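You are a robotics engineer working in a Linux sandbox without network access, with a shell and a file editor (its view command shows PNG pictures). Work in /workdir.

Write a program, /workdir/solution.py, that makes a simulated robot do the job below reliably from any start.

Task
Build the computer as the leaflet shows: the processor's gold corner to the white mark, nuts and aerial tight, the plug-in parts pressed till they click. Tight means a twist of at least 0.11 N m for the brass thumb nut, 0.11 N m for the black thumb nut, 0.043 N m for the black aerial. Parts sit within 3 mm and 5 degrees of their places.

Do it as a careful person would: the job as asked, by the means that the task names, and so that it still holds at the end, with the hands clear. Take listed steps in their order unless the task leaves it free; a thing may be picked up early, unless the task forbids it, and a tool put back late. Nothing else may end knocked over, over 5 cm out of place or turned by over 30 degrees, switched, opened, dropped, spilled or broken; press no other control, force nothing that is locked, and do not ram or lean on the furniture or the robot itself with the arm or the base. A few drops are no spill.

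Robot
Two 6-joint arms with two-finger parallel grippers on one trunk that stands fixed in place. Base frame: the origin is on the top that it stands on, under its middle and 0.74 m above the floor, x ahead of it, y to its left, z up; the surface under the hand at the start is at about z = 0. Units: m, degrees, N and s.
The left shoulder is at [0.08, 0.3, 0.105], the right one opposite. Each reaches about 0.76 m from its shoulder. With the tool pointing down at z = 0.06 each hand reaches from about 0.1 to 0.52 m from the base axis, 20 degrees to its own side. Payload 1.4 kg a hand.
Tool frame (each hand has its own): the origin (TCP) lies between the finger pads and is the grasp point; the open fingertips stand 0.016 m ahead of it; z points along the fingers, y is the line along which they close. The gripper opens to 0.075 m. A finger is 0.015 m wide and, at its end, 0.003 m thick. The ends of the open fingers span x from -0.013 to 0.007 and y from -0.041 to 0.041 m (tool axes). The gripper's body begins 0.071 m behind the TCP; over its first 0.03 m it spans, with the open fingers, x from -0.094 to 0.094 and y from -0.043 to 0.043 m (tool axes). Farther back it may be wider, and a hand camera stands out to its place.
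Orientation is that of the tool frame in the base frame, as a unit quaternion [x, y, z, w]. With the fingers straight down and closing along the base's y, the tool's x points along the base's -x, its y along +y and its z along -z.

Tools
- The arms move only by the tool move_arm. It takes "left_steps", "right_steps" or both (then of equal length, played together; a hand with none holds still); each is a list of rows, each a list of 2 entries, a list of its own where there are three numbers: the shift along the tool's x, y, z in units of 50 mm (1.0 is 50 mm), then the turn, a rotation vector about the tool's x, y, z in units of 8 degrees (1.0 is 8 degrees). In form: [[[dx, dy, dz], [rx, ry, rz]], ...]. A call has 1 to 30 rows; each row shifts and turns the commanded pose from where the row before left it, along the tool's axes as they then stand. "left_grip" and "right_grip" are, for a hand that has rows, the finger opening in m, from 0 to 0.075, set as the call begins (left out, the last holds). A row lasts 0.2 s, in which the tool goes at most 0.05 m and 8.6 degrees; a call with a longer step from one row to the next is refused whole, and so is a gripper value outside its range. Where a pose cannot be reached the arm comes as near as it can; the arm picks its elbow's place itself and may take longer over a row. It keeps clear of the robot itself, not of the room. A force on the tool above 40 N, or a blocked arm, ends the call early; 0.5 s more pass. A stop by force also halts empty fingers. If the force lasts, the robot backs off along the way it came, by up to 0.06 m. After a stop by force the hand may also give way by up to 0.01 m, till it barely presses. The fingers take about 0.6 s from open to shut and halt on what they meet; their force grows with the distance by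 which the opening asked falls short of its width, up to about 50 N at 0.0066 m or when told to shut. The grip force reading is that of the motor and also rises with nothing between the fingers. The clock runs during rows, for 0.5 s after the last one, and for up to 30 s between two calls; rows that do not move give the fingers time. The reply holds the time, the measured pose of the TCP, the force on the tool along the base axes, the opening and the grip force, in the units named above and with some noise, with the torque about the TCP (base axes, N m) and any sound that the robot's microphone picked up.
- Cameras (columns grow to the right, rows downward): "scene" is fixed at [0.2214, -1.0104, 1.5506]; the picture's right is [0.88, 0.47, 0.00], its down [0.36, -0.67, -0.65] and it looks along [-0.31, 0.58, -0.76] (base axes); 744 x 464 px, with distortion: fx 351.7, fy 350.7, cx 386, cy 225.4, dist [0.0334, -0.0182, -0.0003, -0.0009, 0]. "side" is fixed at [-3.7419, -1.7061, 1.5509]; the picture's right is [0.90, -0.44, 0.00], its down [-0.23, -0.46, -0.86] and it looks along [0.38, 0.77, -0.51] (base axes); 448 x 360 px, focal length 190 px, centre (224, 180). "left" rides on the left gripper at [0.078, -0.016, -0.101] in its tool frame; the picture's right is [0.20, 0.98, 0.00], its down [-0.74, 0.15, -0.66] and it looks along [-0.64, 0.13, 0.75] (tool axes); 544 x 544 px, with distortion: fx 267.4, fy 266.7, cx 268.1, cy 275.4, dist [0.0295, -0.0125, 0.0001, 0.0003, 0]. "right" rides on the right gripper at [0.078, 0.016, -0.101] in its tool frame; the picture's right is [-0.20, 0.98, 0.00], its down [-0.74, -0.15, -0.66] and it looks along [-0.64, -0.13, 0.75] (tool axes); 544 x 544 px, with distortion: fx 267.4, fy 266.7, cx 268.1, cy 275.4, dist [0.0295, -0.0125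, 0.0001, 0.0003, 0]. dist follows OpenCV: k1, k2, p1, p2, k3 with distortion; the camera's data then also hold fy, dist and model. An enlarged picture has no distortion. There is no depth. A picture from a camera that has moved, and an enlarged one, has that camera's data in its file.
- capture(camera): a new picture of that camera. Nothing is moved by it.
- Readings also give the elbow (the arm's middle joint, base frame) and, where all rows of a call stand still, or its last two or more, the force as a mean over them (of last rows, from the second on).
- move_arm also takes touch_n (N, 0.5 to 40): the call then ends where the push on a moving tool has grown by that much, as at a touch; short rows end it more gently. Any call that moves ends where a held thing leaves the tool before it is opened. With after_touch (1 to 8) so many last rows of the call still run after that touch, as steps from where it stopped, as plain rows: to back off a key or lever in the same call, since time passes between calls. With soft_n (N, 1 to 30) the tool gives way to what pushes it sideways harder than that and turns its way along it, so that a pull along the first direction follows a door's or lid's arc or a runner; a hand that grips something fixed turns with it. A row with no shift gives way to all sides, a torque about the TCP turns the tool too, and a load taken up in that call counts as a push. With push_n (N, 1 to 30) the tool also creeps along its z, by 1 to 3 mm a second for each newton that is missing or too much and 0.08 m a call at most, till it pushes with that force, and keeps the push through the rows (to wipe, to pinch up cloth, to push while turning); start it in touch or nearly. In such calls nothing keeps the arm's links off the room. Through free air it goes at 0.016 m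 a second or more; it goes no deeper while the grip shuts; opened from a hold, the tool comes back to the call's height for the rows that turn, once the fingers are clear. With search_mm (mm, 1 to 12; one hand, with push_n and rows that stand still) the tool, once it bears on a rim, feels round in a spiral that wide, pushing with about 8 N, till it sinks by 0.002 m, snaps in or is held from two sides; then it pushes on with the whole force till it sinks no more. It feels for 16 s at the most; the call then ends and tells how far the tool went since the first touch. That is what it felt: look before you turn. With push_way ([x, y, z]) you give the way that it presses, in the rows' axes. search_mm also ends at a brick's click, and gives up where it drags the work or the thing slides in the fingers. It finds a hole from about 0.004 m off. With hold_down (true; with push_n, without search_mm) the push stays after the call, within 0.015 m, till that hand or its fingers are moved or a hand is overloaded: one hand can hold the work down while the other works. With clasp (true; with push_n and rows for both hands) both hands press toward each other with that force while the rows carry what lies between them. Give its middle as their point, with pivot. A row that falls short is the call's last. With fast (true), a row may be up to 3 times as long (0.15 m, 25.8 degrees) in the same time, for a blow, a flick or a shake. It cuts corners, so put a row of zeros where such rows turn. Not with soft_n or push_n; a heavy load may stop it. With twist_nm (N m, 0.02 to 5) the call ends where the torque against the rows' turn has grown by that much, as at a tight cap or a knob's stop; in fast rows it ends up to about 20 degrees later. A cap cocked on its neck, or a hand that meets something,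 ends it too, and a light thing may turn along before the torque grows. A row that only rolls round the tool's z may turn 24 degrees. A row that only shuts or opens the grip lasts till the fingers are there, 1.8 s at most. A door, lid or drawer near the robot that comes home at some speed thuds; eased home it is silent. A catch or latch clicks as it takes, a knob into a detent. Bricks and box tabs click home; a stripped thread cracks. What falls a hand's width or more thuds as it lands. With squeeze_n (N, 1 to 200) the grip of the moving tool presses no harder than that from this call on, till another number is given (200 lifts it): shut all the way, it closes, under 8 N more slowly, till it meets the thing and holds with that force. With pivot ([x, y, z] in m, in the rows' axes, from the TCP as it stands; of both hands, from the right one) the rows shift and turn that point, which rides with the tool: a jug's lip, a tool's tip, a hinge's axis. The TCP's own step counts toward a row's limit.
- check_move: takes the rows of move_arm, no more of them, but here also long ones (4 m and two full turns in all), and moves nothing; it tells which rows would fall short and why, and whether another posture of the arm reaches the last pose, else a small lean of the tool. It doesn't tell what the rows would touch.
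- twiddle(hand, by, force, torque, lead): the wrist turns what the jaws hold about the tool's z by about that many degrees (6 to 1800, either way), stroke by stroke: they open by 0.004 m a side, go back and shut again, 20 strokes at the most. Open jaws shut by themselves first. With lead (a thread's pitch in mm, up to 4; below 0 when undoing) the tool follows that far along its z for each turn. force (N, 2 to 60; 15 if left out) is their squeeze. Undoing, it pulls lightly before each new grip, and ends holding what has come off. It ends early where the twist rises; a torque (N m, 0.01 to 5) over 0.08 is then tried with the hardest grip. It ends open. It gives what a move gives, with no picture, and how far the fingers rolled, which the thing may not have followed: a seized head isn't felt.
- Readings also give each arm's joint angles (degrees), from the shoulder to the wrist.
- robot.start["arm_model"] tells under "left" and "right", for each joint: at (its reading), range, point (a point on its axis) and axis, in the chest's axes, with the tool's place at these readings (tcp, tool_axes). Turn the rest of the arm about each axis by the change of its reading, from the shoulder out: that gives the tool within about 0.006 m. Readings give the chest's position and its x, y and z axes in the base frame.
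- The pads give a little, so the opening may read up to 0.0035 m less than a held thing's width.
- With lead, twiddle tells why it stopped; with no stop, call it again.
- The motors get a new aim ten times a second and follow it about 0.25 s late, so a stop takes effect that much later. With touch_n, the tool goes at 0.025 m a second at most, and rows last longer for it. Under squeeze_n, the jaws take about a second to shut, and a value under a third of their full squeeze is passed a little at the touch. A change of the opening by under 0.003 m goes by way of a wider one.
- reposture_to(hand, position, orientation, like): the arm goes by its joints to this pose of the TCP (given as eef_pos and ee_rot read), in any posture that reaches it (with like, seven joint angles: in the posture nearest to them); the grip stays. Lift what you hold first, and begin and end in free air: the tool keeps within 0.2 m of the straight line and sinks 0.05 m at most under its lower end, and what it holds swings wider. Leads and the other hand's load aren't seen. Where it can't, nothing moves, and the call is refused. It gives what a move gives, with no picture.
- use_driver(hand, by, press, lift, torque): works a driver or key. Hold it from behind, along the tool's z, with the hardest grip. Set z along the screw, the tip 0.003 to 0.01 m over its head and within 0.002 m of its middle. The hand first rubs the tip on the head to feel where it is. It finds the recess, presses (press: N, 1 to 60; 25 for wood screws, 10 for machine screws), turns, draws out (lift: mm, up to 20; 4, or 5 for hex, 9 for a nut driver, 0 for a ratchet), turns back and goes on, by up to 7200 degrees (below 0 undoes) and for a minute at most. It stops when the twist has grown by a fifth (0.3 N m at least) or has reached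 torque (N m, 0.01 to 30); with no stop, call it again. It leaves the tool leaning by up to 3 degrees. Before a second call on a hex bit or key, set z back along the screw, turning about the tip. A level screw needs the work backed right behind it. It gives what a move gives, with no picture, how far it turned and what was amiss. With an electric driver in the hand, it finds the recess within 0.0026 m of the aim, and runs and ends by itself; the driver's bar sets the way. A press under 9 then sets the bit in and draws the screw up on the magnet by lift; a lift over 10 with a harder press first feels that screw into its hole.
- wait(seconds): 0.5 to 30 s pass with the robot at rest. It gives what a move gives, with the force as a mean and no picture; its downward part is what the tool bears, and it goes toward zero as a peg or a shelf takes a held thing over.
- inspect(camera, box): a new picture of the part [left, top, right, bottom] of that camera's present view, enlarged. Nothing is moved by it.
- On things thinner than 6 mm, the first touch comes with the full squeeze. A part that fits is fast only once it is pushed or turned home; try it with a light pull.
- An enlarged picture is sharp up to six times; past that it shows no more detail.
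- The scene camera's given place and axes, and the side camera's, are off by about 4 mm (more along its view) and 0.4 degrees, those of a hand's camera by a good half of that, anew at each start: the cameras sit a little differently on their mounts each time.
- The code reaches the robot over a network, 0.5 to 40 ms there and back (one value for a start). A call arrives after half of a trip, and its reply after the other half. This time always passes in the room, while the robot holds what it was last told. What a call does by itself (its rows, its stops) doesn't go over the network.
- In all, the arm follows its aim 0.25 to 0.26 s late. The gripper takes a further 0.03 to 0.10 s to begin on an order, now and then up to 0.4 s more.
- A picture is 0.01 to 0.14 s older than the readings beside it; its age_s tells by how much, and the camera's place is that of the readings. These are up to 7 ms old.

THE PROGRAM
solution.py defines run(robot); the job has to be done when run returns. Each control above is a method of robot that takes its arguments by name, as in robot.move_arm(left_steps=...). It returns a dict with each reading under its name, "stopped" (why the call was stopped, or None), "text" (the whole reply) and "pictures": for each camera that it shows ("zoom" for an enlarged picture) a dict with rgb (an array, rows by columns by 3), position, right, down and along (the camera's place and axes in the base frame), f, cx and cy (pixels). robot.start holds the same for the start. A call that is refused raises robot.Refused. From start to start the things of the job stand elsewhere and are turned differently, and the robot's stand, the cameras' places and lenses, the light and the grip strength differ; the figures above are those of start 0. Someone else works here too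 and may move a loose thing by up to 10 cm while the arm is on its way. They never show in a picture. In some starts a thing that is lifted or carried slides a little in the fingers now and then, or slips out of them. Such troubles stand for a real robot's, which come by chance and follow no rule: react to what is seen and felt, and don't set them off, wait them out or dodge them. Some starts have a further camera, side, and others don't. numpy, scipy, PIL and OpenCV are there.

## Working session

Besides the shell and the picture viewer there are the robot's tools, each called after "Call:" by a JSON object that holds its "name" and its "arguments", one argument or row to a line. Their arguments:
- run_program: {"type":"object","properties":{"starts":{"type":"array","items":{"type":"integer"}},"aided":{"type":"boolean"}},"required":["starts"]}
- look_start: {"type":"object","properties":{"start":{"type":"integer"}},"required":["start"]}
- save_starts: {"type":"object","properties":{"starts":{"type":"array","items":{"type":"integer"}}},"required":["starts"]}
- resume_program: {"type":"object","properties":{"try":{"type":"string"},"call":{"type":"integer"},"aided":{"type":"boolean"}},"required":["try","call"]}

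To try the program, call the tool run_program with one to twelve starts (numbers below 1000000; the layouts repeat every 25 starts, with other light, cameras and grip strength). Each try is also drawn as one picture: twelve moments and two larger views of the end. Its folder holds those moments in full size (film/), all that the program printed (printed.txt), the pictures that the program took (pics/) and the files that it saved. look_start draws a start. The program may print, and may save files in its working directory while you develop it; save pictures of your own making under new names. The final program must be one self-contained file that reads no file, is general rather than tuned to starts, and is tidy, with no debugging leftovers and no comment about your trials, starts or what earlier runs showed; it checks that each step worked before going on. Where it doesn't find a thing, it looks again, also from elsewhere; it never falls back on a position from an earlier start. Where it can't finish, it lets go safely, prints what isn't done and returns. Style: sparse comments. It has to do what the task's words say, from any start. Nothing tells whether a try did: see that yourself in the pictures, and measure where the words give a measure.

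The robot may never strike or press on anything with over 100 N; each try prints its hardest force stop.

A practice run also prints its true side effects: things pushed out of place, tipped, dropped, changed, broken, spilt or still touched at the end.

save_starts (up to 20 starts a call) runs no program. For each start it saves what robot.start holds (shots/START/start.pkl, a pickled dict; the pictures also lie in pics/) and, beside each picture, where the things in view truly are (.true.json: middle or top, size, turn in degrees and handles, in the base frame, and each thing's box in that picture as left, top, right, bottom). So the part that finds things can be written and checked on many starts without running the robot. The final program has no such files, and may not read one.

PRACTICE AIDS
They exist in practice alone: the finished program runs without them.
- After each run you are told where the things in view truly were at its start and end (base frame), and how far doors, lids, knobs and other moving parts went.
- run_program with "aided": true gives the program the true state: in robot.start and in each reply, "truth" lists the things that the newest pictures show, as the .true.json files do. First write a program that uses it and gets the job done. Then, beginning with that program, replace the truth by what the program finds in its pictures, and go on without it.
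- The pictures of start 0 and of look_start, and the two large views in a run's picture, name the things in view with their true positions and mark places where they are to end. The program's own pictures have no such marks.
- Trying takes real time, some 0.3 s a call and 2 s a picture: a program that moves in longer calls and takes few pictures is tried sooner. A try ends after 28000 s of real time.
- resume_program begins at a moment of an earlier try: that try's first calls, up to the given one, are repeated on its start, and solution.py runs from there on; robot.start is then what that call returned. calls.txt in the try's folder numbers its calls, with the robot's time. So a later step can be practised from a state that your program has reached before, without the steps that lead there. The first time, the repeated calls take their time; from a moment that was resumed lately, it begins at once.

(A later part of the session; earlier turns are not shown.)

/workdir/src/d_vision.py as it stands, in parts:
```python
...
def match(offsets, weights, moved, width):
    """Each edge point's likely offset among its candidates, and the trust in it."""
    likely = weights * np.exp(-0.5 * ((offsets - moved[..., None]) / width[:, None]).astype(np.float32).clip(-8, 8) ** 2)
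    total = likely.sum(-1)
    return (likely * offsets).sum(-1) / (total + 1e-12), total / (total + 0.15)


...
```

Call:
{"name": "run_program", "arguments": {
  "starts": [0,2,3,5,6,7],
  "aided": true
}}

```text
start 0: the program ran to its end; ended at 182 s after 93 calls; force stops 0; side effects: none; picture: runs/017_start0/film.png
truly, at the start (base frame, m): main board middle [0.425, 0.275, 0.05], turned -89.0 degrees; processor middle [0.291, 0.465, 0.018], turned -21.0 degrees; heat sink middle [0.16, 0.122, 0.02], turned -23.0 degrees; power supply middle [0.234, -0.243, 0.023], turned 27.0 degrees; black thumb nut middle [0.193, -0.345, 0.008], turned -112.0 degrees; memory stick middle [0.404, -0.196, 0.025], turned -93.0 degrees; disk drive middle [0.464, -0.304, 0.058], turned -93.0 degrees; brass thumb nut middle [0.114, -0.368, 0.008], turned -119.0 degrees; black thumb nut middle [0.268, -0.382, 0.008], turned -112.0 degrees; memory stick middle [0.402, -0.232, 0.025], turned -93.0 degrees; disk drive middle [0.422, -0.301, 0.058], turned -93.0 degrees; cooling fan middle [0.246, 0.332, 0.008], turned -88.0 degrees; network card middle [0.374, -0.298, 0.039], turned -93.0 degrees; orange boot stick middle [0.336, -0.27, 0.034], turned -93.0 degrees; black aerial middle [0.333, -0.32, 0.058], turned -93.0 degrees; parts stand middle [0.4, -0.262, 0.013], turned -93.0 degrees
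truly, at the end (base frame, m): main board middle [0.35, 0.055, 0.046], turned -90.0 degrees; processor middle [0.291, 0.465, 0.018], turned -21.0 degrees; heat sink middle [0.16, 0.122, 0.02], turned -23.0 degrees; power supply middle [0.234, -0.243, 0.023], turned 27.0 degrees; brass thumb nut middle [0.149, -0.248, 0.008], turned -68.0 degrees; black thumb nut middle [0.193, -0.345, 0.008], turned -112.0 degrees; memory stick middle [0.404, -0.196, 0.025], turned -93.0 degrees; disk drive middle [0.464, -0.304, 0.058], turned -93.0 degrees; brass thumb nut middle [0.114, -0.368, 0.008], turned -119.0 degrees; black thumb nut middle [0.268, -0.382, 0.008], turned -112.0 degrees; memory stick middle [0.402, -0.232, 0.025], turned -93.0 degrees; disk drive middle [0.422, -0.301, 0.058], turned -93.0 degrees; cooling fan middle [0.246, 0.332, 0.008], turned -88.0 degrees; network card middle [0.374, -0.298, 0.039], turned -93.0 degrees; black aerial middle [0.333, -0.32, 0.058], turned -93.0 degrees; pink block middle [0.291, 0.465, 0.008], turned -111.0 degrees
x_A TROUBLE the right arm was stopped on its way
x_B TROUBLE the right arm was stopped on its way
calls 93 cpu 46

start 2: the program ran to its end; ended at 678 s after 415 calls; force stops 0; side effects: none; picture: runs/017_start2/film.png
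truly, at the start (base frame, m): main board middle [0.393, 0.286, 0.05], turned -93.0 degrees; processor middle [0.443, 0.437, 0.018], turned 5.0 degrees; heat sink middle [0.227, 0.233, 0.02], turned -15.0 degrees; power supply middle [0.178, -0.188, 0.023], turned -5.0 degrees; memory stick middle [0.418, -0.238, 0.025], turned -94.0 degrees; disk drive middle [0.478, -0.346, 0.058], turned -94.0 degrees; brass thumb nut middle [0.325, -0.46, 0.008], turned -90.0 degrees; black thumb nut middle [0.373, -0.434, 0.008], turned -84.0 degrees; memory stick middle [0.416, -0.274, 0.025], turned -94.0 degrees; disk drive middle [0.436, -0.343, 0.058], turned -94.0 degrees; cooling fan middle [0.203, 0.39, 0.008], turned -98.0 degrees; network card middle [0.388, -0.339, 0.039], turned -94.0 degrees; orange boot stick middle [0.35, -0.311, 0.034], turned -94.0 degrees; black aerial middle [0.347, -0.361, 0.058], turned -94.0 degrees; board rest middle [0.393, 0.286, 0.011], turned -93.0 degrees; parts stand middle [0.414, -0.303, 0.013], turned -94.0 degrees
truly, at the end (base frame, m): main board middle [0.351, 0.054, 0.046], turned -90.0 degrees; heat sink middle [0.227, 0.233, 0.02], turned -15.0 degrees; power supply middle [0.178, -0.188, 0.023], turned -5.0 degrees; brass thumb nut middle [0.146, -0.315, 0.008], turned -100.0 degrees; black thumb nut middle [0.275, -0.351, 0.008], turned -74.0 degrees; memory stick middle [0.419, -0.238, 0.025], turned -94.0 degrees; disk drive middle [0.478, -0.345, 0.058], turned -94.0 degrees; brass thumb nut middle [0.427, -0.022, 0.028], turned -154.0 degrees; black thumb nut middle [0.373, -0.434, 0.008], turned -84.0 degrees; memory stick middle [0.416, -0.274, 0.025], turned -94.0 degrees; disk drive middle [0.436, -0.343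, 0.058], turned -94.0 degrees; cooling fan middle [0.203, 0.39, 0.008], turned -98.0 degrees; network card middle [0.388, -0.339, 0.039], turned -94.0 degrees; black aerial middle [0.423, 0.052, 0.098], turned -46.0 degrees; computer frame middle [0.35, 0.0, 0.016], turned -90.0 degrees; leaflet middle [0.639, -0.089, 0.133], turned -84.0 degrees
calls 415 cpu 50

start 3: the program ran to its end; ended at 610 s after 387 calls; force stops 0; side effects: none; picture: runs/017_start3/film.png
truly, at the start (base frame, m): main board middle [0.428, 0.267, 0.05], turned -85.0 degrees; processor middle [0.385, 0.468, 0.018], turned -3.0 degrees; heat sink middle [0.142, 0.14, 0.02], turned -19.0 degrees; power supply middle [0.243, -0.234, 0.023], turned 8.0 degrees; memory stick middle [0.409, -0.223, 0.025], turned -83.0 degrees; disk drive middle [0.488, -0.318, 0.058], turned -83.0 degrees; black thumb nut middle [0.288, -0.437, 0.008], turned -74.0 degrees; memory stick middle [0.414, -0.259, 0.025], turned -83.0 degrees; disk drive middle [0.446, -0.323, 0.058], turned -83.0 degrees; cooling fan middle [0.305, 0.411, 0.008], turned -74.0 degrees; network card middle [0.399, -0.328, 0.039], turned -83.0 degrees; orange boot stick middle [0.356, -0.309, 0.034], turned -83.0 degrees; black aerial middle [0.362, -0.358, 0.058], turned -83.0 degrees; board rest middle [0.428, 0.267, 0.011], turned -85.0 degrees; parts stand middle [0.418, -0.288, 0.013], turned -83.0 degrees; pink block middle [0.385, 0.468, 0.008], turned -93.0 degrees
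truly, at the end (base frame, m): main board middle [0.35, 0.055, 0.046], turned -90.0 degrees; heat sink middle [0.351, 0.084, 0.049], turned 90.0 degrees; power supply middle [0.243, -0.234, 0.023], turned 8.0 degrees; black thumb nut middle [0.246, -0.343, 0.008], turned -107.0 degrees; disk drive middle [0.488, -0.318, 0.058], turned -83.0 degrees; brass thumb nut middle [0.131, -0.404, 0.008], turned -102.0 degrees; black thumb nut middle [0.393, 0.083, 0.068], turned 123.0 degrees; memory stick middle [0.414, -0.259, 0.025], turned -83.0 degrees; disk drive middle [0.446, -0.323, 0.058], turned -83.0 degrees; cooling fan middle [0.351, 0.084, 0.069], turned -91.0 degrees; network card middle [0.399, -0.328, 0.039], turned -83.0 degrees; orange boot stick middle [0.356, -0.309, 0.034], turned -83.0 degrees; black aerial middle [0.362, -0.358, 0.058], turned -83.0 degrees; computer frame middle [0.35, 0.0, 0.016], turned -90.0 degrees; board rest middle [0.428, 0.267, 0.011], turned -85.0 degrees; leaflet middle [0.66, 0.026, 0.133], turned -92.0 degrees
calls 387 cpu 49

start 5: the program ran to its end; ended at 625 s after 427 calls; force stops 0; side effects: none; picture: runs/017_start5/film.png
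truly, at the start (base frame, m): main board middle [0.437, 0.279, 0.05], turned -88.0 degrees; processor middle [0.305, 0.458, 0.018], turned 0.0 degrees; memory stick middle [0.395, -0.214, 0.025], turned -78.0 degrees; disk drive middle [0.481, -0.302, 0.058], turned -78.0 degrees; black thumb nut middle [0.292, -0.443, 0.008], turned -82.0 degrees; memory stick middle [0.402, -0.249, 0.025], turned -78.0 degrees; disk drive middle [0.44, -0.311, 0.058], turned -78.0 degrees; cooling fan middle [0.255, 0.347, 0.008], turned -65.0 degrees; network card middle [0.393, -0.319, 0.039], turned -78.0 degrees; orange boot stick middle [0.348, -0.303, 0.034], turned -78.0 degrees; black aerial middle [0.359, -0.352, 0.058], turned -78.0 degrees; board rest middle [0.437, 0.279, 0.011], turned -88.0 degrees; parts stand middle [0.409, -0.278, 0.013], turned -78.0 degrees; pink block middle [0.305, 0.458, 0.008], turned -90.0 degrees; computer frame middle [0.35, 0.0, 0.016], turned -90.0 degrees; masking tape middle [0.66, 0.5, 0.013], turned -90.0 degrees
truly, at the end (base frame, m): main board middle [0.35, 0.055, 0.046], turned -91.0 degrees; power supply middle [0.158, -0.193, 0.023], turned 35.0 degrees; brass thumb nut middle [0.209, -0.356, 0.008], turned -109.0 degrees; black thumb nut middle [0.242, -0.245, 0.008], turned -55.0 degrees; memory stick middle [0.354, 0.025, 0.037], turned -90.0 degrees; disk drive middle [0.484, -0.302, 0.058], turned -78.0 degrees; brass thumb nut middle [0.213, -0.399, 0.008], turned -59.0 degrees; memory stick middle [0.353, 0.0, 0.037], turned -90.0 degrees; disk drive middle [0.443, -0.31, 0.058], turned -78.0 degrees; cooling fan middle [0.255, 0.347, 0.008], turned -65.0 degrees; orange boot stick middle [0.422, 0.085, 0.07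], turned -90.0 degrees; black aerial middle [0.422, 0.052, 0.098], turned -47.0 degrees; computer frame middle [0.35, 0.0, 0.016], turned -90.0 degrees; leaflet middle [0.644, -0.038, 0.133], turned -89.0 degrees; board rest middle [0.437, 0.279, 0.011], turned -88.0 degrees; parts stand middle [0.411, -0.278, 0.013], turned -78.0 degrees
calls 427 cpu 50

start 6: the program ran to its end; ended at 474 s after 416 calls; force stops 0; side effects: pc sink is still touched; picture: runs/017_start6/film.png
truly, at the start (base frame, m): main board middle [0.403, 0.266, 0.05], turned -95.0 degrees; processor middle [0.451, 0.421, 0.018], turned -32.0 degrees; heat sink middle [0.201, 0.226, 0.02], turned 22.0 degrees; power supply middle [0.154, -0.232, 0.023], turned -9.0 degrees; memory stick middle [0.409, -0.212, 0.025], turned -85.0 degrees; disk drive middle [0.484, -0.309, 0.058], turned -85.0 degrees; memory stick middle [0.412, -0.248, 0.025], turned -85.0 degrees; disk drive middle [0.443, -0.313, 0.058], turned -85.0 degrees; cooling fan middle [0.182, 0.363, 0.008], turned -99.0 degrees; network card middle [0.395, -0.317, 0.039], turned -85.0 degrees; orange boot stick middle [0.353, -0.296, 0.034], turned -85.0 degrees; black aerial middle [0.357, -0.345, 0.058], turned -85.0 degrees; board rest middle [0.403, 0.266, 0.011], turned -95.0 degrees; parts stand middle [0.415, -0.278, 0.013], turned -85.0 degrees; pink block middle [0.451, 0.421, 0.008], turned -122.0 degrees; leaflet middle [0.648, 0.104, 0.133], turned -94.0 degrees
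truly, at the end (base frame, m): main board middle [0.349, 0.056, 0.046], turned -90.0 degrees; processor middle [0.349, 0.084, 0.027], turned -91.0 degrees; heat sink middle [0.357, 0.082, 0.073], turned 90.0 degrees; power supply middle [0.154, -0.232, 0.023], turned -9.0 degrees; memory stick middle [0.409, -0.212, 0.025], turned -85.0 degrees; disk drive middle [0.484, -0.309, 0.058], turned -85.0 degrees; black thumb nut middle [0.252, -0.361, 0.008], turned -91.0 degrees; memory stick middle [0.412, -0.248, 0.025], turned -85.0 degrees; disk drive middle [0.443, -0.313, 0.058], turned -85.0 degrees; cooling fan middle [0.182, 0.363, 0.008], turned -99.0 degrees; network card middle [0.395, -0.317, 0.039], turned -85.0 degrees; orange boot stick middle [0.353, -0.296, 0.034], turned -85.0 degrees; black aerial middle [0.357, -0.345, 0.058], turned -85.0 degrees; computer frame middle [0.35, 0.0, 0.016], turned -90.0 degrees; board rest middle [0.403, 0.266, 0.011], turned -95.0 degrees; leaflet middle [0.648, 0.104, 0.133], turned -94.0 degrees
heat sink TROUBLE the heat sink does not go in
^^^^^^^^^^^^^^^^^^^^^^^^^^^^^^^^^^^^^^^^^^^^^^^^^^^^^^^^^^^^^^^^^^^^^^^^^^^
  File "solution.py", line 1218, in mount
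    for tool, point in self.offers(arm, part, handling, base, goal):
                       ~~~~~~~~~~~^^^^^^^^^^^^^^^^^^^^^^^^^^^^^^^^^
  File "solution.py", line 1198, in offers
    raise Trouble(f"the {part.name} does not go in")
<run_path>.Trouble: the heat sink does not go in

calls 416 cpu 47

start 7: the program ran to its end; ended at 582 s after 370 calls; force stops 0; side effects: none; picture: runs/017_start7/film.png
truly, at the start (base frame, m): main board middle [0.397, 0.277, 0.05], turned -88.0 degrees; processor middle [0.429, 0.43, 0.018], turned 9.0 degrees; heat sink middle [0.187, 0.233, 0.02], turned 30.0 degrees; power supply middle [0.232, -0.231, 0.023], turned 6.0 degrees; memory stick middle [0.398, -0.232, 0.025], turned -73.0 degrees; disk drive middle [0.492, -0.311, 0.058], turned -73.0 degrees; black thumb nut middle [0.279, -0.398, 0.008], turned -110.0 degrees; memory stick middle [0.409, -0.266, 0.025], turned -73.0 degrees; disk drive middle [0.452, -0.324, 0.058], turned -73.0 degrees; cooling fan middle [0.197, 0.369, 0.008], turned -108.0 degrees; network card middle [0.406, -0.337, 0.039], turned -73.0 degrees; orange boot stick middle [0.36, -0.325, 0.034], turned -73.0 degrees; black aerial middle [0.375, -0.373, 0.058], turned -73.0 degrees; parts stand middle [0.418, -0.295, 0.013], turned -73.0 degrees; pink block middle [0.429, 0.43, 0.008], turned -81.0 degrees; leaflet middle [0.613, 0.07, 0.133], turned -88.0 degrees
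truly, at the end (base frame, m): main board middle [0.35, 0.055, 0.046], turned -90.0 degrees; processor middle [0.35, 0.082, 0.027], turned -90.0 degrees; heat sink middle [0.187, 0.233, 0.02], turned 30.0 degrees; power supply middle [0.232, -0.231, 0.023], turned 6.0 degrees; memory stick middle [0.398, -0.232, 0.025], turned -73.0 degrees; disk drive middle [0.492, -0.311, 0.058], turned -73.0 degrees; black thumb nut middle [0.307, 0.083, 0.069], turned 27.0 degrees; memory stick middle [0.409, -0.266, 0.025], turned -73.0 degrees; disk drive middle [0.452, -0.324, 0.058], turned -73.0 degrees; cooling fan middle [0.197, 0.369, 0.008], turned -108.0 degrees; network card middle [0.406, -0.337, 0.039], turned -73.0 degrees; orange boot stick middle [0.422, 0.084, 0.07], turned -91.0 degrees; black aerial middle [0.375, -0.373, 0.058], turned -73.0 degrees; computer frame middle [0.35, 0.0, 0.016], turned -90.0 degrees; board rest middle [0.397, 0.277, 0.011], turned -88.0 degrees; pink block middle [0.429, 0.429, 0.008], turned -81.0 degrees
heat sink TROUBLE the left arm was stopped on its way down
calls 370 cpu 49
```

```bash
cd /workdir; dev/lg 017_start0 x_A; W=150 dev/lg 017_start2 x_aer | grep -v ' back' | sed -n '1,/===== x_B/p' | sed 's/PROBE//' | head -150
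```

```text
[87] ===== x_A None
[87] arcs [(144, -36), (144, -26), (144, -16), (144, -16), (144, -16)]
[88] choose brass nut 0.87 (0 0 14.5 -4.19 -7.25 -59.9) [16.4, 6.1] (18 -38 152 66 97 78) (61 55 40 79 93 42)
[90] >> move_arm 168.2 None right hand out of reach, approached as far as the arm can: row 11 (row 11: the arm would meet the robot's body; short by 0.003 m and 1.0 degrees)
[90] TROUBLE the right arm was stopped on its way
[90] ===== x_B 168.2
[90] arcs [(147, -73), (137, 17), (127, 27), (127, 27), (117, 27)]
[90] choose brass nut 5.56 (0 0 14.5 8.38 -4.84 119.77) [16.5, 6.1] (38 -38 152 66 81 -81) (38 49 53 73 83 -41)
[93] >> move_arm 182.0 None right hand out of reach, approached as far as the arm can: row 12 (row 12: the arm would meet the robot's body; short by 0.009 m and 0.0 degrees)
[93] TROUBLE the right arm was stopped on its way
[87] ===== x_aer None
[87] arcs [(74, 14), (94, -6), (104, -16), (104, -16)]
[88] choose aerial 5.49 (0 0 72 6.63 -37.61 19.26) [29.0, 30.0] (-21 -14 131 34 67 -31) (40 28 75 42 77 -15)
[91] stand 0.89 0.67 (0.95 1.73 -0.02 -0.14 0.11 0.25)
[91] spot aerial 0.89 0.77 (0.58 0.15 0 -0.04 0 0)
[99] shut 8.1 (0.15 -0.21 0.25 -0.04 0.24 0.12)
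[103] base 0.91 0.76 (1.36 -1.4 1.19 -0.05 0.02 0.32)
[103] held 0.93 0.92 (0.45 0.22 -0.52 -0.01 0.01 0.1)
[107] base 0.92 0.76 (-0.07 -0.29 -0.36 0.05 0 0.1)
[107] held 0.92 0.85 (0.06 -0.07 0.02 0 0 0.03)
[116]   press 2.5 (0.64 -0.3 3.66) (-0.76 0.39 -0.05) (1.3 0.3 1)
[118]   press 2.5 (0.13 0.39 3.64) (-0.39 0.07 -0.13) (-1.9 -1.8 0.7)
[120] base 0.9 0.74 (-0.79 0.42 0.27 -0.16 -0.12 -0.3)
[120] held 0.87 0.77 (-0.11 -0.03 0.12 0.01 -0.02 -0.09)
[120] TRUE black aerial (422 52 101) yaw -46.0 tilt 0 (51 151) 
[121] stroke 0 True (0.25 0.01 0.04) 0.25 8.9 (-1.5 -3.6 -1.7) -0.02
[123] TRUE black aerial (422 52 101) yaw -126.0 tilt 0 (51 151) 
[124] stroke 1 True (-0.15 0.1 -0.12) 0.25 8.5 (-6.5 -7.7 -0.4) -0.0
[131] stroke 2 True (0.56 -0.01 0.07) 0.2 8.5 (-3.6 -5.7 0.2) -0.08
[135] stroke 3 True (0.14 0.47 1.34) -0.41 8.5 (-2.9 -3.6 0.1) 0.07
[137] TRUE black aerial (422 52 100) yaw -126.0 tilt 0 (50 150) 
[138] stroke 4 True (-0.35 0.39 0.18) 0.02 8.5 (-6.6 -11.2 -0.2) -0.02
[140] stroke 5 True (-1.16 0.58 -0.94) -0.12 8.9 (-4.3 -6.8 0.4) 0.01
[142] stroke 6 True (-0.04 0.2 -0.56) 0.31 8.9 (-2.5 -4.1 0.7) 0.01
[144] TRUE black aerial (421 52 99) yaw -125.0 tilt 0 (49 149) 
[145] stroke 7 True (1.66 -0.39 2.36) 0.45 8.1 (1.4 0.6 -0.1) -0.07
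[147] stroke 8 True (0.16 -0.45 1.58) -0.41 8.5 (-2.1 -4.6 0.2) 0.03
[149] >> move_arm 285.3 stopped in row 6 (right hand): the torque grew by the amount asked; the commanded pose is now the measured one stopped in row 
[149] stroke 9 False (0.12 0.37 0.94) 58.68 8.5 (-1.3 -1 0.8) 0.07
[149]  stopped 42.8 T 0.07 lag 0.0 open 8.5 F 21.4 (-1.3 -1 0.8)
[150] TRUE black aerial (422 53 98) yaw -43.0 tilt 0 (48 148) 
[160]  free 61.6 T -0.02 lag 0.79 open 19.6 F 0.1 (-1.5 -1.2 -0.5)
[161]  free 58.4 T -0.04 lag 0.64 open 19.6 F 0.1 (0.7 0.4 -0.5)
[162]  shut 4 58.4 T -0.08 lag 0.68 open 9.2 F 7.0 (-1.7 -1.5 0.5)
[163]  4 55.8 T -0.08 lag 0.96 open 9.2 F 8.2 (3.5 1.3 1.8)
[164]  4 52.8 T -0.03 lag 1.07 open 9.2 F 7.7 (2.7 1.8 1.1)
[165]  4 49.6 T -0.05 lag 0.81 open 8.9 F 6.8 (1.9 1 0.4)
[166]  4 46.5 T -0.03 lag 0.72 open 8.9 F 6.6 (1.7 1.4 2.5)
[167]  4 43.7 T -0.09 lag 0.84 open 9.2 F 7.7 (-0.5 -0.7 -0.2)
[168]  4 40.7 T -0.13 lag 0.84 open 9.2 F 7.7 (-0.7 -0.5 -0.5)
[169]  4 37.6 T -0.07 lag 0.77 open 9.2 F 7.7 (-1.5 -1.1 0)
[170]  4 34.9 T -0.1 lag 0.98 open 9.2 F 7.9 (-1.9 -2.1 -1)
[171]  4 32.0 T -0.07 lag 1.15 open 9.2 F 7.2 (-2.1 -3.3 0.2)
[172]  4 28.6 T -0.08 lag 0.81 open 8.9 F 7.2 (-2.2 -2.3 -0.3)
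[173] TRUE black aerial (422 52 98) yaw -44.0 tilt 0 (48 148) 
[177]  free 61.4 T -0.03 lag 0.57 open 18.9 F 0.1 (-1 -1.3 -1)
[178]  free 58.7 T -0.03 lag 0.72 open 18.9 F 0.1 (-1.1 -0.5 -0.7)
[179]  shut 8 58.5 T -0.0 lag 0.48 open 9.2 F 7.1 (1.9 1 -0.2)
[180]  8 55.8 T -0.05 lag 0.7 open 9.2 F 6.9 (2.8 1.5 0.6)
[181]  8 52.7 T -0.02 lag 0.66 open 9.2 F 6.6 (2.8 1.8 1.3)
[182]  8 50.0 T -0.05 lag 0.94 open 9.2 F 6.0 (0.5 0.3 -0.4)
[183]  8 46.8 T -0.09 lag 0.72 open 9.2 F 6.1 (0.1 -0.7 0.6)
[184]  8 43.9 T -0.04 lag 0.91 open 9.2 F 6.6 (-1.4 -1.2 0.2)
[185]  8 40.7 T -0.1 lag 0.67 open 9.2 F 6.1 (-1.1 -0.9 0.7)
[186]  8 38.0 T -0.1 lag 0.93 open 9.2 F 6.5 (-1.7 -2.5 0)
[187]  8 35.1 T -0.03 lag 0.97 open 9.2 F 6.4 (-1.9 -3 -0.5)
[188]  8 31.8 T 0.0 lag 0.78 open 9.2 F 6.6 (0.8 -0.7 0.1)
[189]  8 29.1 T -0.07 lag 1.14 open 9.2 F 6.4 (-1.3 -2.9 0)
[190] TRUE black aerial (423 52 98) yaw -44.0 tilt 0 (48 148) 
[195]  free 61.4 T -0.03 lag 0.8 open 19.2 F 0.0 (2.3 1 0.5)
[196]  free 58.5 T -0.04 lag 0.82 open 19.2 F 0.0 (2.1 0.5 1.1)
[197]  shut 15 58.4 T -0.0 lag 0.52 open 8.9 F 26.9 (-0.2 0.2 0.9)
[198]  15 56.1 T -0.07 lag 1.18 open 8.9 F 27.4 (2 1.7 0.2)
[199]  15 53.6 T -0.19 lag 1.73 open 8.9 F 26.9 (2.6 0.5 0.6)
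[200]  15 50.6 T -0.19 lag 1.59 open 8.9 F 27.7 (1.8 1.1 2.2)
[201]  15 47.7 T -0.17 lag 1.69 open 8.9 F 27.2 (1.2 0.4 1)
[202]  15 45.1 T -0.16 lag 2.03 open 8.9 F 27.2 (-0.3 -1.3 0.6)
[203]  15 41.2 T -0.11 lag 1.27 open 8.9 F 27.7 (-0.6 -1 0.3)
[204]  15 38.5 T -0.15 lag 1.46 open 8.9 F 27.1 (1.8 1.1 1.2)
[205]  15 35.8 T -0.15 lag 1.72 open 8.9 F 27.4 (0 0.2 -0.1)
[206]  15 32.5 T -0.16 lag 1.46 open 8.9 F 27.8 (-1.7 -1.9 0.4)
[207]  15 29.5 T -0.14 lag 1.62 open 8.9 F 26.6 (-0.7 -1.9 0.2)
[208] TRUE black aerial (422 52 98) yaw -46.0 tilt 0 (48 148) 
[211]  free 61.8 T -0.03 lag 0.87 open 20.0 F 0.0 (1.5 0.5 0.6)
[212]  free 58.5 T -0.0 lag 0.68 open 20.0 F 0.1 (1.4 0 -1)
[213]  shut 25 58.6 T -0.05 lag 0.59 open 8.5 F 36.9 (-0.8 -1.2 0.2)
[214]  25 56.7 T -0.2 lag 1.66 open 8.5 F 37.5 (2.2 1 1.9)
[215]  25 54.0 T -0.19 lag 1.98 open 8.5 F 37.5 (1.9 1.6 0.5)
[216]  25 50.6 T -0.2 lag 1.54 open 8.5 F 37.0 (2.2 1.3 1.2)
[217]  25 47.8 T -0.2 lag 1.65 open 8.5 F 37.0 (2.1 1 0.8)
[218]  25 45.6 T -0.2 lag 2.36 open 8.5 F 37.0 (0.1 -0.2 0.9)
[219]  25 41.6 T -0.16 lag 1.68 open 8.5 F 37.1 (1.7 1.7 0.1)
[220]  25 38.9 T -0.17 lag 1.86 open 8.5 F 37.2 (-1.7 0.4 -1.2)
[221]  25 35.9 T -0.19 lag 1.81 open 8.5 F 37.5 (-1.2 -2.7 0.3)
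[222]  25 32.9 T -0.17 lag 1.77 open 8.5 F 37.0 (-1.1 -1.5 -0.8)
[223]  25 29.9 T -0.15 lag 1.77 open 8.5 F 37.2 (-1.6 -2.4 0.1)
[224] TRUE black aerial (422 52 98) yaw -46.0 tilt 0 (48 148) 
[227]  free 61.4 T -0.04 lag 0.78 open 19.6 F 0.0 (-0.4 -0.4 0.4)
[228]  free 58.7 T -0.03 lag 0.97 open 19.6 F 0.0 (0 0.2 0)
[229]  shut 200 58.6 T -0.04 lag 0.69 open 8.1 F 59.6 (-1.8 -2.1 -0.2)
[230]  200 57.0 T -0.23 lag 1.97 open 8.5 F 59.9 (0.8 0.8 0)
[231]  200 54.1 T -0.26 lag 2.19 open 8.5 F 59.5 (2.7 1 1.3)
[232]  200 51.4 T -0.28 lag 2.42 open 8.5 F 59.9 (0.9 0.2 0.4)
[233]  200 48.4 T -0.23 lag 2.37 open 8.5 F 59.9 (2.4 1.1 1.9)
[234]  200 45.6 T -0.26 lag 2.43 open 8.1 F 60.0 (2.7 0.6 1)
[235]  200 42.3 T -0.26 lag 2.21 open 8.1 F 60.3 (-0.8 -1.4 0.8)
[236]  200 39.2 T -0.22 lag 2.08 open 8.1 F 59.6 (-1.5 -2.1 -0.4)
[237]  200 36.4 T -0.29 lag 2.35 open 8.5 F 59.8 (-2.5 -2.1 0.1)
[238]  200 33.5 T -0.24 lag 2.41 open 8.5 F 60.0 (-1 -1.4 0.1)
[239]  200 30.4 T -0.24 lag 2.27 open 8.5 F 60.1 (-1.8 -3.1 0.1)
[240] TRUE black aerial (422 53 98) yaw -46.0 tilt 0 (48 148) 
[245] base 0.93 0.78 (0.69 0.65 -0.78 -0.1 0 -0.32)
[245] check aerial 0.88 (1.2 0.59 0.38 -0.21 0.09 0)
[245] TRUE black aerial (422 52 98) yaw -46.0 tilt 0 (48 148) 
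[245] ===== x_B None
```

```bash
cd /workdir && cat > dev/pr.py <<'E'
import sys,re
out=[];last=None
for l in sys.stdin:
    m=re.match(r'\[(\d+)\] PROBE (\w+) ([-\d.]+) T ([-\d.]+) lag ([-\d.]+) open ([\d.]+) F ([\d.]+)',l)
    if m:
        if m[2]!=last: print(); print(m[1],m[2],'F',m[7],'from',m[3],end=': ')
        print(f'{float(m[4])*100:.0f}/{float(m[5]):.1f}/{m[6]}',end=' '); last=m[2]
    elif 'PROBE shut' not in l:
        if last: print()
        print(l.rstrip()); last=None
E
W=150 dev/lg 017_start2 x_B | grep -v ' back' | python dev/pr.py; W=150 dev/lg 017_start3 x_C | grep -v ' back' | python dev/pr.py
```

```text
[245] ===== x_B None
[245] arcs [(47, -73), (-13, -63), (127, 27), (127, 27), (127, 27)]
[245] choose brass nut 5.67 (0 0 14.5 2.79 -7.67 39.93) [28.2, 6.1] (-28 14 112 52 82 -67) (34 47 56 76 96 74)
[249] spot brass nut 0.86 0.76 (0.29 1.43 0.71 -0.02 0.03 0)
[255] shut 19.6 (-0.15 0.96 -0.39 -0.14 0.06 -0.03)
[260] base 0.96 0.77 (-2.39 -1.26 2.25 -0.06 0.14 -0.17)
[260] held 0.92 0.88 (0.12 0.04 -0.36 0 0 0)
[264] base 0.96 0.78 (-0.3 -0.16 0.58 0.01 -0.11 -0.12)
[264] held 0.92 0.87 (-0.11 0.02 0.61 0 -0.05 0)
[270]   press 2.5 (-0.93 -0.31 13.21) (-0.76 0.51 0.17) (-3 -2.1 -0.7)
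[271]   press 2.5 (-0.22 -0.33 11.82) (-0.76 0.51 0.17) (-2.6 -1.5 -0.5)
[272]   press 2.5 (-0.42 -0.12 11.81) (-0.76 0.51 0.17) (3 0.7 2)
[273]   press 2.5 (-1.02 -0.83 11.72) (-0.75 0.51 0.05) (-8.3 -6.7 -2.8)
[274]   press 2.5 (-0.97 -0.98 11.7) (-0.88 0.61 0.16) (-3.2 -2.7 -0.7)
[275]   press 2.5 (0.03 -0.32 11.6) (-0.88 0.61 0.16) (-3 -2.9 -0.7)
[276]   press 2.5 (0.81 0.48 11.6) (-0.87 0.61 0.16) (2.1 0.1 1.7)
[277]   press 2.5 (0.79 1.46 11.62) (-0.73 0.39 -0.06) (4.2 2.7 2.4)
[278]   press 2.5 (0.71 1.36 11.93) (-0.72 0.39 -0.18) (2.7 1.8 2.1)
[279]   press 2.5 (0.12 -0.31 11.64) (-0.7 0.39 -0.41) (2 0.8 2.5)
[280]   press 2.5 (-1.47 -0.42 11.74) (-0.71 0.39 -0.29) (-1.9 -0.6 -0.4)
[281]   press 2.5 (-0.79 -0.75 11.23) (-0.86 0.5 0.04) (-5.4 -4 -0.9)
[282]   press 2.5 (0.71 -1.15 10.93) (-0.86 0.5 0.04) (-4.1 -3.3 -1.4)
[283]   press 2.5 (1.24 -0.91 8.81) (-0.99 0.61 0.15) (1.8 0.2 1)
[285]   press 2.5 (0.34 -0.38 4.01) (-1.09 0.6 0.03) (-1.8 -2.2 -1.7)
[287] base 0.95 0.79 (0.01 -0.45 0.23 0.04 -0.1 0.1)
[287] held 0.94 0.88 (-0.3 -0.02 0.41 0.03 0.07 -0.04)
[287] TRUE brass thumb nut (427 -22 31) yaw -123.0 tilt 0 (24 39)
[288] stroke 0 True (0.75 0.52 -0.61) 1.1 20.0 (5 2.7 1.2) -0.17
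[291] TRUE brass thumb nut (427 -22 31) yaw 161.0 tilt 0 (24 39)
[292] stroke 1 True (0.79 1.15 -1.11) -0.01 18.9 (2.6 1.5 0.1) -0.03
[295] stroke 2 True (1.91 -1.12 1.48) -0.39 20.0 (4.4 4.8 0.7) 0.05
[297] stroke 3 True (0.56 0.35 -0.2) 0.59 18.9 (2.5 -0.1 0.4) -0.12
[300] TRUE brass thumb nut (427 -22 30) yaw 175.0 tilt 0 (23 38)
[301] stroke 4 True (0.5 1.41 1.12) -0.55 20.0 (3.5 2.7 0.8) -0.07
[306] stroke 5 True (0.52 1.03 1.66) -0.06 18.9 (3.9 3 -0.6) -0.09
[308] stroke 6 True (0.54 0.83 0.8) -0.05 20.0 (2.1 1.8 -0.4) -0.04
[310] TRUE brass thumb nut (427 -22 30) yaw -172.0 tilt 0 (22 37)
[311] stroke 7 True (-0.44 -0.03 -0.07) 0.19 18.9 (-10.7 -7.7 -5.1) -0.14
[313] stroke 8 True (-0.06 -0.52 0.15) 0.5 20.0 (-0.6 -1 -0.8) -0.21
[315] stroke 9 True (1.04 -0.44 -1.01) 0.09 20.0 (2.5 1.6 -0.4) -0.16
[317] TRUE brass thumb nut (427 -22 29) yaw -154.0 tilt 0 (22 37)
[318] stroke 10 True (0.05 0.29 -0.28) -0.06 18.9 (-1 -1.9 -0.2) -0.06
[320] stroke 11 True (0.98 0.01 0.87) -0.36 20.0 (2.7 2.5 -0.3) -0.11
[322] stroke 12 True (-0.61 0.78 -0.56) 0.2 18.9 (-6.2 -5.5 -1.7) -0.17
[324] TRUE brass thumb nut (427 -22 28) yaw -143.0 tilt 0 (21 36)
[325] stroke 13 True (0.54 -0.12 -1.09) 0.18 20.0 (2.9 1.2 -1.3) -0.09
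[327] >> move_arm 565.3 stopped in row 10 (right hand): the torque grew by the amount asked; the commanded pose is now the measured one stopped in row
[327] stroke 14 False (0.79 1.53 -1.67) 0.62 20.0 (-1 -1.2 0.9) -0.03

327 stopped F 15.3 from -72.4: -3/0.0/20.0 
[328] TRUE brass thumb nut (427 -22 28) yaw -22.0 tilt 0 (21 36)

333 free F 0.0 from 4.6: -4/-0.2/30.0 -3/0.3/30.0 
336 4 F 7.4 from -1.1: -7/0.2/20.0 -8/0.3/19.6 -4/0.3/19.6 -5/0.0/19.6 -10/0.1/19.6 -9/-0.1/19.6 -3/0.1/19.6 -10/-0.0/19.6 -4/-0.2/19.6 -5/-0.1/19.6 
[346] TRUE brass thumb nut (427 -22 28) yaw -46.0 tilt 0 (20 35)

349 free F 0.0 from 4.4: -3/-0.2/29.6 -3/0.1/29.6 
352 8 F 6.9 from -0.9: -4/0.4/20.4 -8/0.3/20.4 -10/0.0/20.4 -5/0.2/20.4 -5/0.1/20.4 -5/0.3/20.4 -1/-0.1/20.4 -5/-0.1/20.4 -5/0.2/20.4 -6/-0.0/20.4 
[362] TRUE brass thumb nut (427 -22 28) yaw -75.0 tilt 0 (20 35)

365 free F 0.1 from 4.4: -1/-0.2/30.3 -7/-0.1/30.3 
368 15 F 13.0 from -1.4: -4/-0.0/19.2 -3/0.1/19.2 1/-0.2/19.2 -5/0.0/19.2 -7/0.2/19.2 -6/0.2/19.2 -4/-0.1/19.2 -8/0.1/19.2 -7/0.0/19.2 -6/0.3/19.2 
[378] TRUE brass thumb nut (427 -22 28) yaw -96.0 tilt 0 (20 35)

381 free F 0.1 from 4.6: -3/-0.2/30.0 -2/-0.4/30.0 
384 25 F 21.5 from -1.2: -5/0.1/20.0 -7/0.1/20.0 -4/0.3/20.0 -4/0.2/20.0 -6/-0.1/20.0 -9/-0.0/20.0 -5/-0.3/20.0 -4/-0.2/20.0 -2/-0.1/20.0 -12/0.0/20.0 
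[394] TRUE brass thumb nut (427 -22 28) yaw -127.0 tilt 0 (20 35)

397 free F 0.1 from 4.4: -1/-0.4/30.0 -2/-0.3/30.0 
400 200 F 60.5 from -1.2: -5/-0.1/19.6 -6/0.1/19.6 -3/0.1/19.6 -6/0.2/19.6 -4/0.2/19.6 -4/0.1/19.6 -5/0.1/19.6 2/0.2/19.6 1/-0.1/19.6 -6/-0.2/19.6 
[410] TRUE brass thumb nut (427 -22 28) yaw -154.0 tilt 0 (20 35)
[415] base 0.95 0.76 (1.84 0.51 -0.54 0.19 0.2 0.23)
[415] check brass nut 0.74 (0.04 0.26 -0.03 -0.39 0.55 0)
[415] TRUE brass thumb nut (427 -22 28) yaw -154.0 tilt 0 (20 35)
[165] ===== x_C None
[165] arcs [None, None, (89, 9), (109, -11), (119, -11)]
[166] choose black nut 4.73 (0 0 14.5 -18.13 -21.61 -78.53) [29.7, 4.3] (-23 -9 136 34 115 51) (54 46 50 64 113 48)
[168] spot black nut 0.84 0.65 (0.3 0.22 -1.02 0.08 0 0)
[174] shut 19.5 (-0.31 0.23 -0.37 0.29 0.34 0.24)
[179] base 0.81 0.69 (0.01 -0.3 1.66 -0.03 0.03 0.22)
[179] held 0.62 0.53 (0.1 0.03 -0.29 0 -0.01 0)
[183] base 0.81 0.69 (-0.01 -0.29 -0.53 -0.01 0.05 0.03)
[183] held 0.66 0.61 (-0.11 -0.03 0.53 0 -0.05 0.02)
[193]   press 2.5 (-0.91 0.37 5.4) (-0.25 0.26 -0.08) (-2.8 -3.6 0.1)
[195] base 0.79 0.68 (-0.49 -0.89 -0.58 -0.07 -0.14 -0.24)
[195] held 0.61 0.55 (-0.08 -0.03 0.09 0 0.02 -0.01)
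[195] TRUE black thumb nut (394 83 73) yaw 76.0 tilt 0 (65 80)
[196] stroke 0 True (0.71 -0.11 0.46) 0.31 19.9 (-2.2 -3.9 -1.2) -0.01
[198] TRUE black thumb nut (394 83 73) yaw 0.0 tilt 0 (65 80)
[199] stroke 1 True (2.21 -0.31 1.27) -0.03 19.0 (9.5 10.5 4.2) -0.15
[201] stroke 2 True (1.35 -0.12 -2.44) -0.03 20.1 (-1.3 -5 0.9) -0.03
[203] stroke 3 True (0.85 0 0.4) -0.14 19.8 (-1.8 -4.4 -2.4) -0.01
[205] TRUE black thumb nut (393 83 72) yaw -1.0 tilt 0 (64 79)
[206] stroke 4 True (0.22 0.04 -0.9) -0.1 19.2 (0.8 -2.8 -1) 0.07
[208] stroke 5 True (0.41 -0.37 -3.09) -0.07 20.1 (-0.8 -4.3 -2.7) 0.01
[210] stroke 6 True (-0.11 -0.25 -0.63) -0.07 20.0 (-0.5 -2.8 -2.6) 0.0
[212] TRUE black thumb nut (392 82 71) yaw -1.0 tilt 0 (64 79)
[213] stroke 7 True (0.45 0.07 -1.19) 0.11 19.2 (-0.5 -3.7 -1.3) -0.05
[215] stroke 8 True (0.88 -0.11 -2.31) -0.43 20.1 (-2.8 -8.4 -4.4) 0.06
[217] stroke 9 True (-0.5 -0.17 -1.78) 0.3 20.1 (-0.9 -4.6 -3.4) -0.01
[219] TRUE black thumb nut (392 82 70) yaw -2.0 tilt 0 (63 78)
[220] stroke 10 True (0.67 -0.09 1.09) -0.08 19.0 (1.1 -0.8 0.7) 0.03
[222] stroke 11 True (0.77 0.13 -3.47) -0.26 20.0 (-5.8 -13.4 -6.7) -0.02
[224] stroke 12 True (-0.31 -0.1 -0.73) 0.17 20.1 (-1.4 -5.8 -1.9) 0.02
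[226] TRUE black thumb nut (392 82 70) yaw -4.0 tilt 0 (62 77)
[227] stroke 13 True (0.99 0.03 -0.38) -0.16 19.0 (-0.9 -4.9 -2.8) 0.07
[229] stroke 14 True (0.52 -0.09 -3.21) -0.25 20.0 (-5.8 -14.5 -5) -0.01
[231] stroke 15 True (0.92 0.16 -1.41) 0.01 19.9 (-2.7 -10.1 -1.1) -0.1
[233] TRUE black thumb nut (392 82 69) yaw -2.0 tilt 0 (62 77)
[234] stroke 16 True (-0.28 0.23 -2.51) 0.27 19.2 (-1.3 -4.5 -2.5) 0.01
[236] stroke 17 True (-0.52 0.25 -2.15) 0.05 20.0 (8.7 11.8 2.7) -0.03
[238] stroke 18 True (0.32 0.17 -0.53) 0.04 20.2 (-1.7 -5.2 -3.1) 0.05
[240] TRUE black thumb nut (392 82 68) yaw -2.0 tilt 0 (61 76)
[241] stroke 19 True (0.4 0.04 -0.62) -0.06 19.0 (-0.7 -5.4 -3) 0.02
[243] stroke 20 True (-3.13 0.53 -0.18) 0.54 20.3 (0.9 1.2 -0.5) -0.14
[245] >> move_arm 434.7 stopped in row 10 (right hand): the torque grew by the amount asked; the commanded pose is now the measured one stopped in row
[245] stroke 21 False (-2.69 -1.05 -1.95) 12.44 19.7 (2.8 2.9 3.3) -0.02

245 stopped F 7.4 from 1.0: -2/0.0/19.7 
[246] TRUE black thumb nut (393 82 68) yaw 163.0 tilt 0 (61 76)

263 free F 0.2 from 65.8: -3/0.1/29.6 -3/0.1/29.6 
266 4 F 3.5 from 59.8: -2/0.1/20.2 -1/0.2/19.9 -2/0.3/19.7 -5/0.1/19.4 -5/0.4/19.5 -6/0.6/19.8 -8/0.5/20.0 -8/0.8/20.2 -7/0.9/20.3 -9/0.5/20.5 
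[276] TRUE black thumb nut (393 82 68) yaw 162.0 tilt 0 (61 76)

280 free F 0.1 from 65.8: -0/0.1/29.5 -4/0.1/29.5 
283 8 F 6.6 from 60.3: -8/0.6/20.2 -2/0.5/20.0 -2/0.1/19.7 -3/0.2/19.4 -9/0.5/19.3 -10/0.6/19.6 -8/0.7/19.8 -6/0.7/20.0 -12/1.0/20.1 -14/1.0/20.3 
[293] TRUE black thumb nut (393 82 68) yaw 161.0 tilt 0 (61 76)

299 free F 0.0 from 66.1: -1/0.3/30.3 -4/0.1/30.3 
302 15 F 14.6 from 60.1: -4/0.4/19.9 -6/0.3/19.7 -4/0.3/19.5 -7/0.4/19.3 -12/0.7/19.2 -14/0.8/19.2 -17/1.0/19.4 -11/1.2/19.6 -14/1.1/19.8 -14/1.2/20.0 
[312] TRUE black thumb nut (393 83 68) yaw 158.0 tilt 0 (61 76)

315 free F 0.0 from 65.6: -3/-0.1/30.0 -5/0.2/30.0 
318 25 F 23.0 from 60.2: -7/0.6/19.8 -4/0.7/19.7 -4/0.4/19.4 -2/0.0/19.1 -7/0.8/18.9 -7/0.8/18.9 -12/1.1/18.9 -18/1.6/18.9 -17/1.3/18.8 -21/1.6/18.8 
[328] TRUE black thumb nut (393 83 68) yaw 149.0 tilt 0 (60 76)

331 free F 0.1 from 65.5: -3/0.1/29.8 -1/0.2/29.8 
334 200 F 57.8 from 61.1: -16/1.6/19.8 -26/1.9/19.8 -26/1.8/19.7 -30/1.9/19.7 -32/1.8/19.7 -34/2.2/19.7 -35/2.3/19.7 -32/2.1/19.7 -34/2.3/19.7 -35/2.3/19.7 
[344] TRUE black thumb nut (393 83 68) yaw 123.0 tilt 0 (60 76)
[349] base 0.9 0.68 (0.98 2.74 -0.04 -0.31 -0.06 -0.59)
[349] check black nut 0.65 (0.63 0.63 1.08 -0.67 0.15 0)
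[349] TRUE black thumb nut (393 83 68) yaw 123.0 tilt 0 (60 76)
[349] ===== fan None
[351] choose fan 6.17 (0 0 10.5 12.56 0 179.56) [30.0, 5.3] (-23 7 121 45 90 -5) (35 22 88 65 95 39)
[353] spot fan 0.92 0.89 (0.42 0.62 0.64 -0.06 0.03 -0.24)
[360] shut 54.9 (0.65 -0.2 0.56 -0.07 0.32 0.16)
[364] base 0.95 0.67 (1.55 0.42 -0.01 -0.14 0.3 -1.8)
[364] held 0.79 0.66 (-0.49 0.29 -0.39 -0.01 0.03 0.1)
[368] base 0.94 0.66 (0.17 -0.36 -0.1 -0.09 -0.04 -0.08)
[368] held 0.84 0.72 (0.26 -0.18 -0.02 0.02 0.09 0.13)
[378] >> move_arm 602.7 None heard: snap
[379]   press 4 (0.2 0.62 0.57) (0.28 0.5 -0.07) (0.7 1.2 3.6)
[380]   press 0 (0.05 0.24 0.88) (0.06 0.38 -0.1) (1.9 0.3 0.1)
[382] base 0.92 0.65 (-0.45 0.06 0.06 -0.11 0.14 0.13)
[382] held 0.89 0.78 (0.13 -0.02 -0.09 0.01 -0.18 -0.03)
[382] seated (-0.62 -0.17 0.79 -0.21 -0.69 -0.24)
[387] base 0.97 0.7 (0.77 0.06 -0.18 0.1 -0.23 0)
[387] check fan 0.79 (-0.5 -0.46 0.8 0.18 -1.3 -0.13)
[387] TRUE cooling fan (351 84 69) yaw -91.0 tilt 1 (61 77)
```

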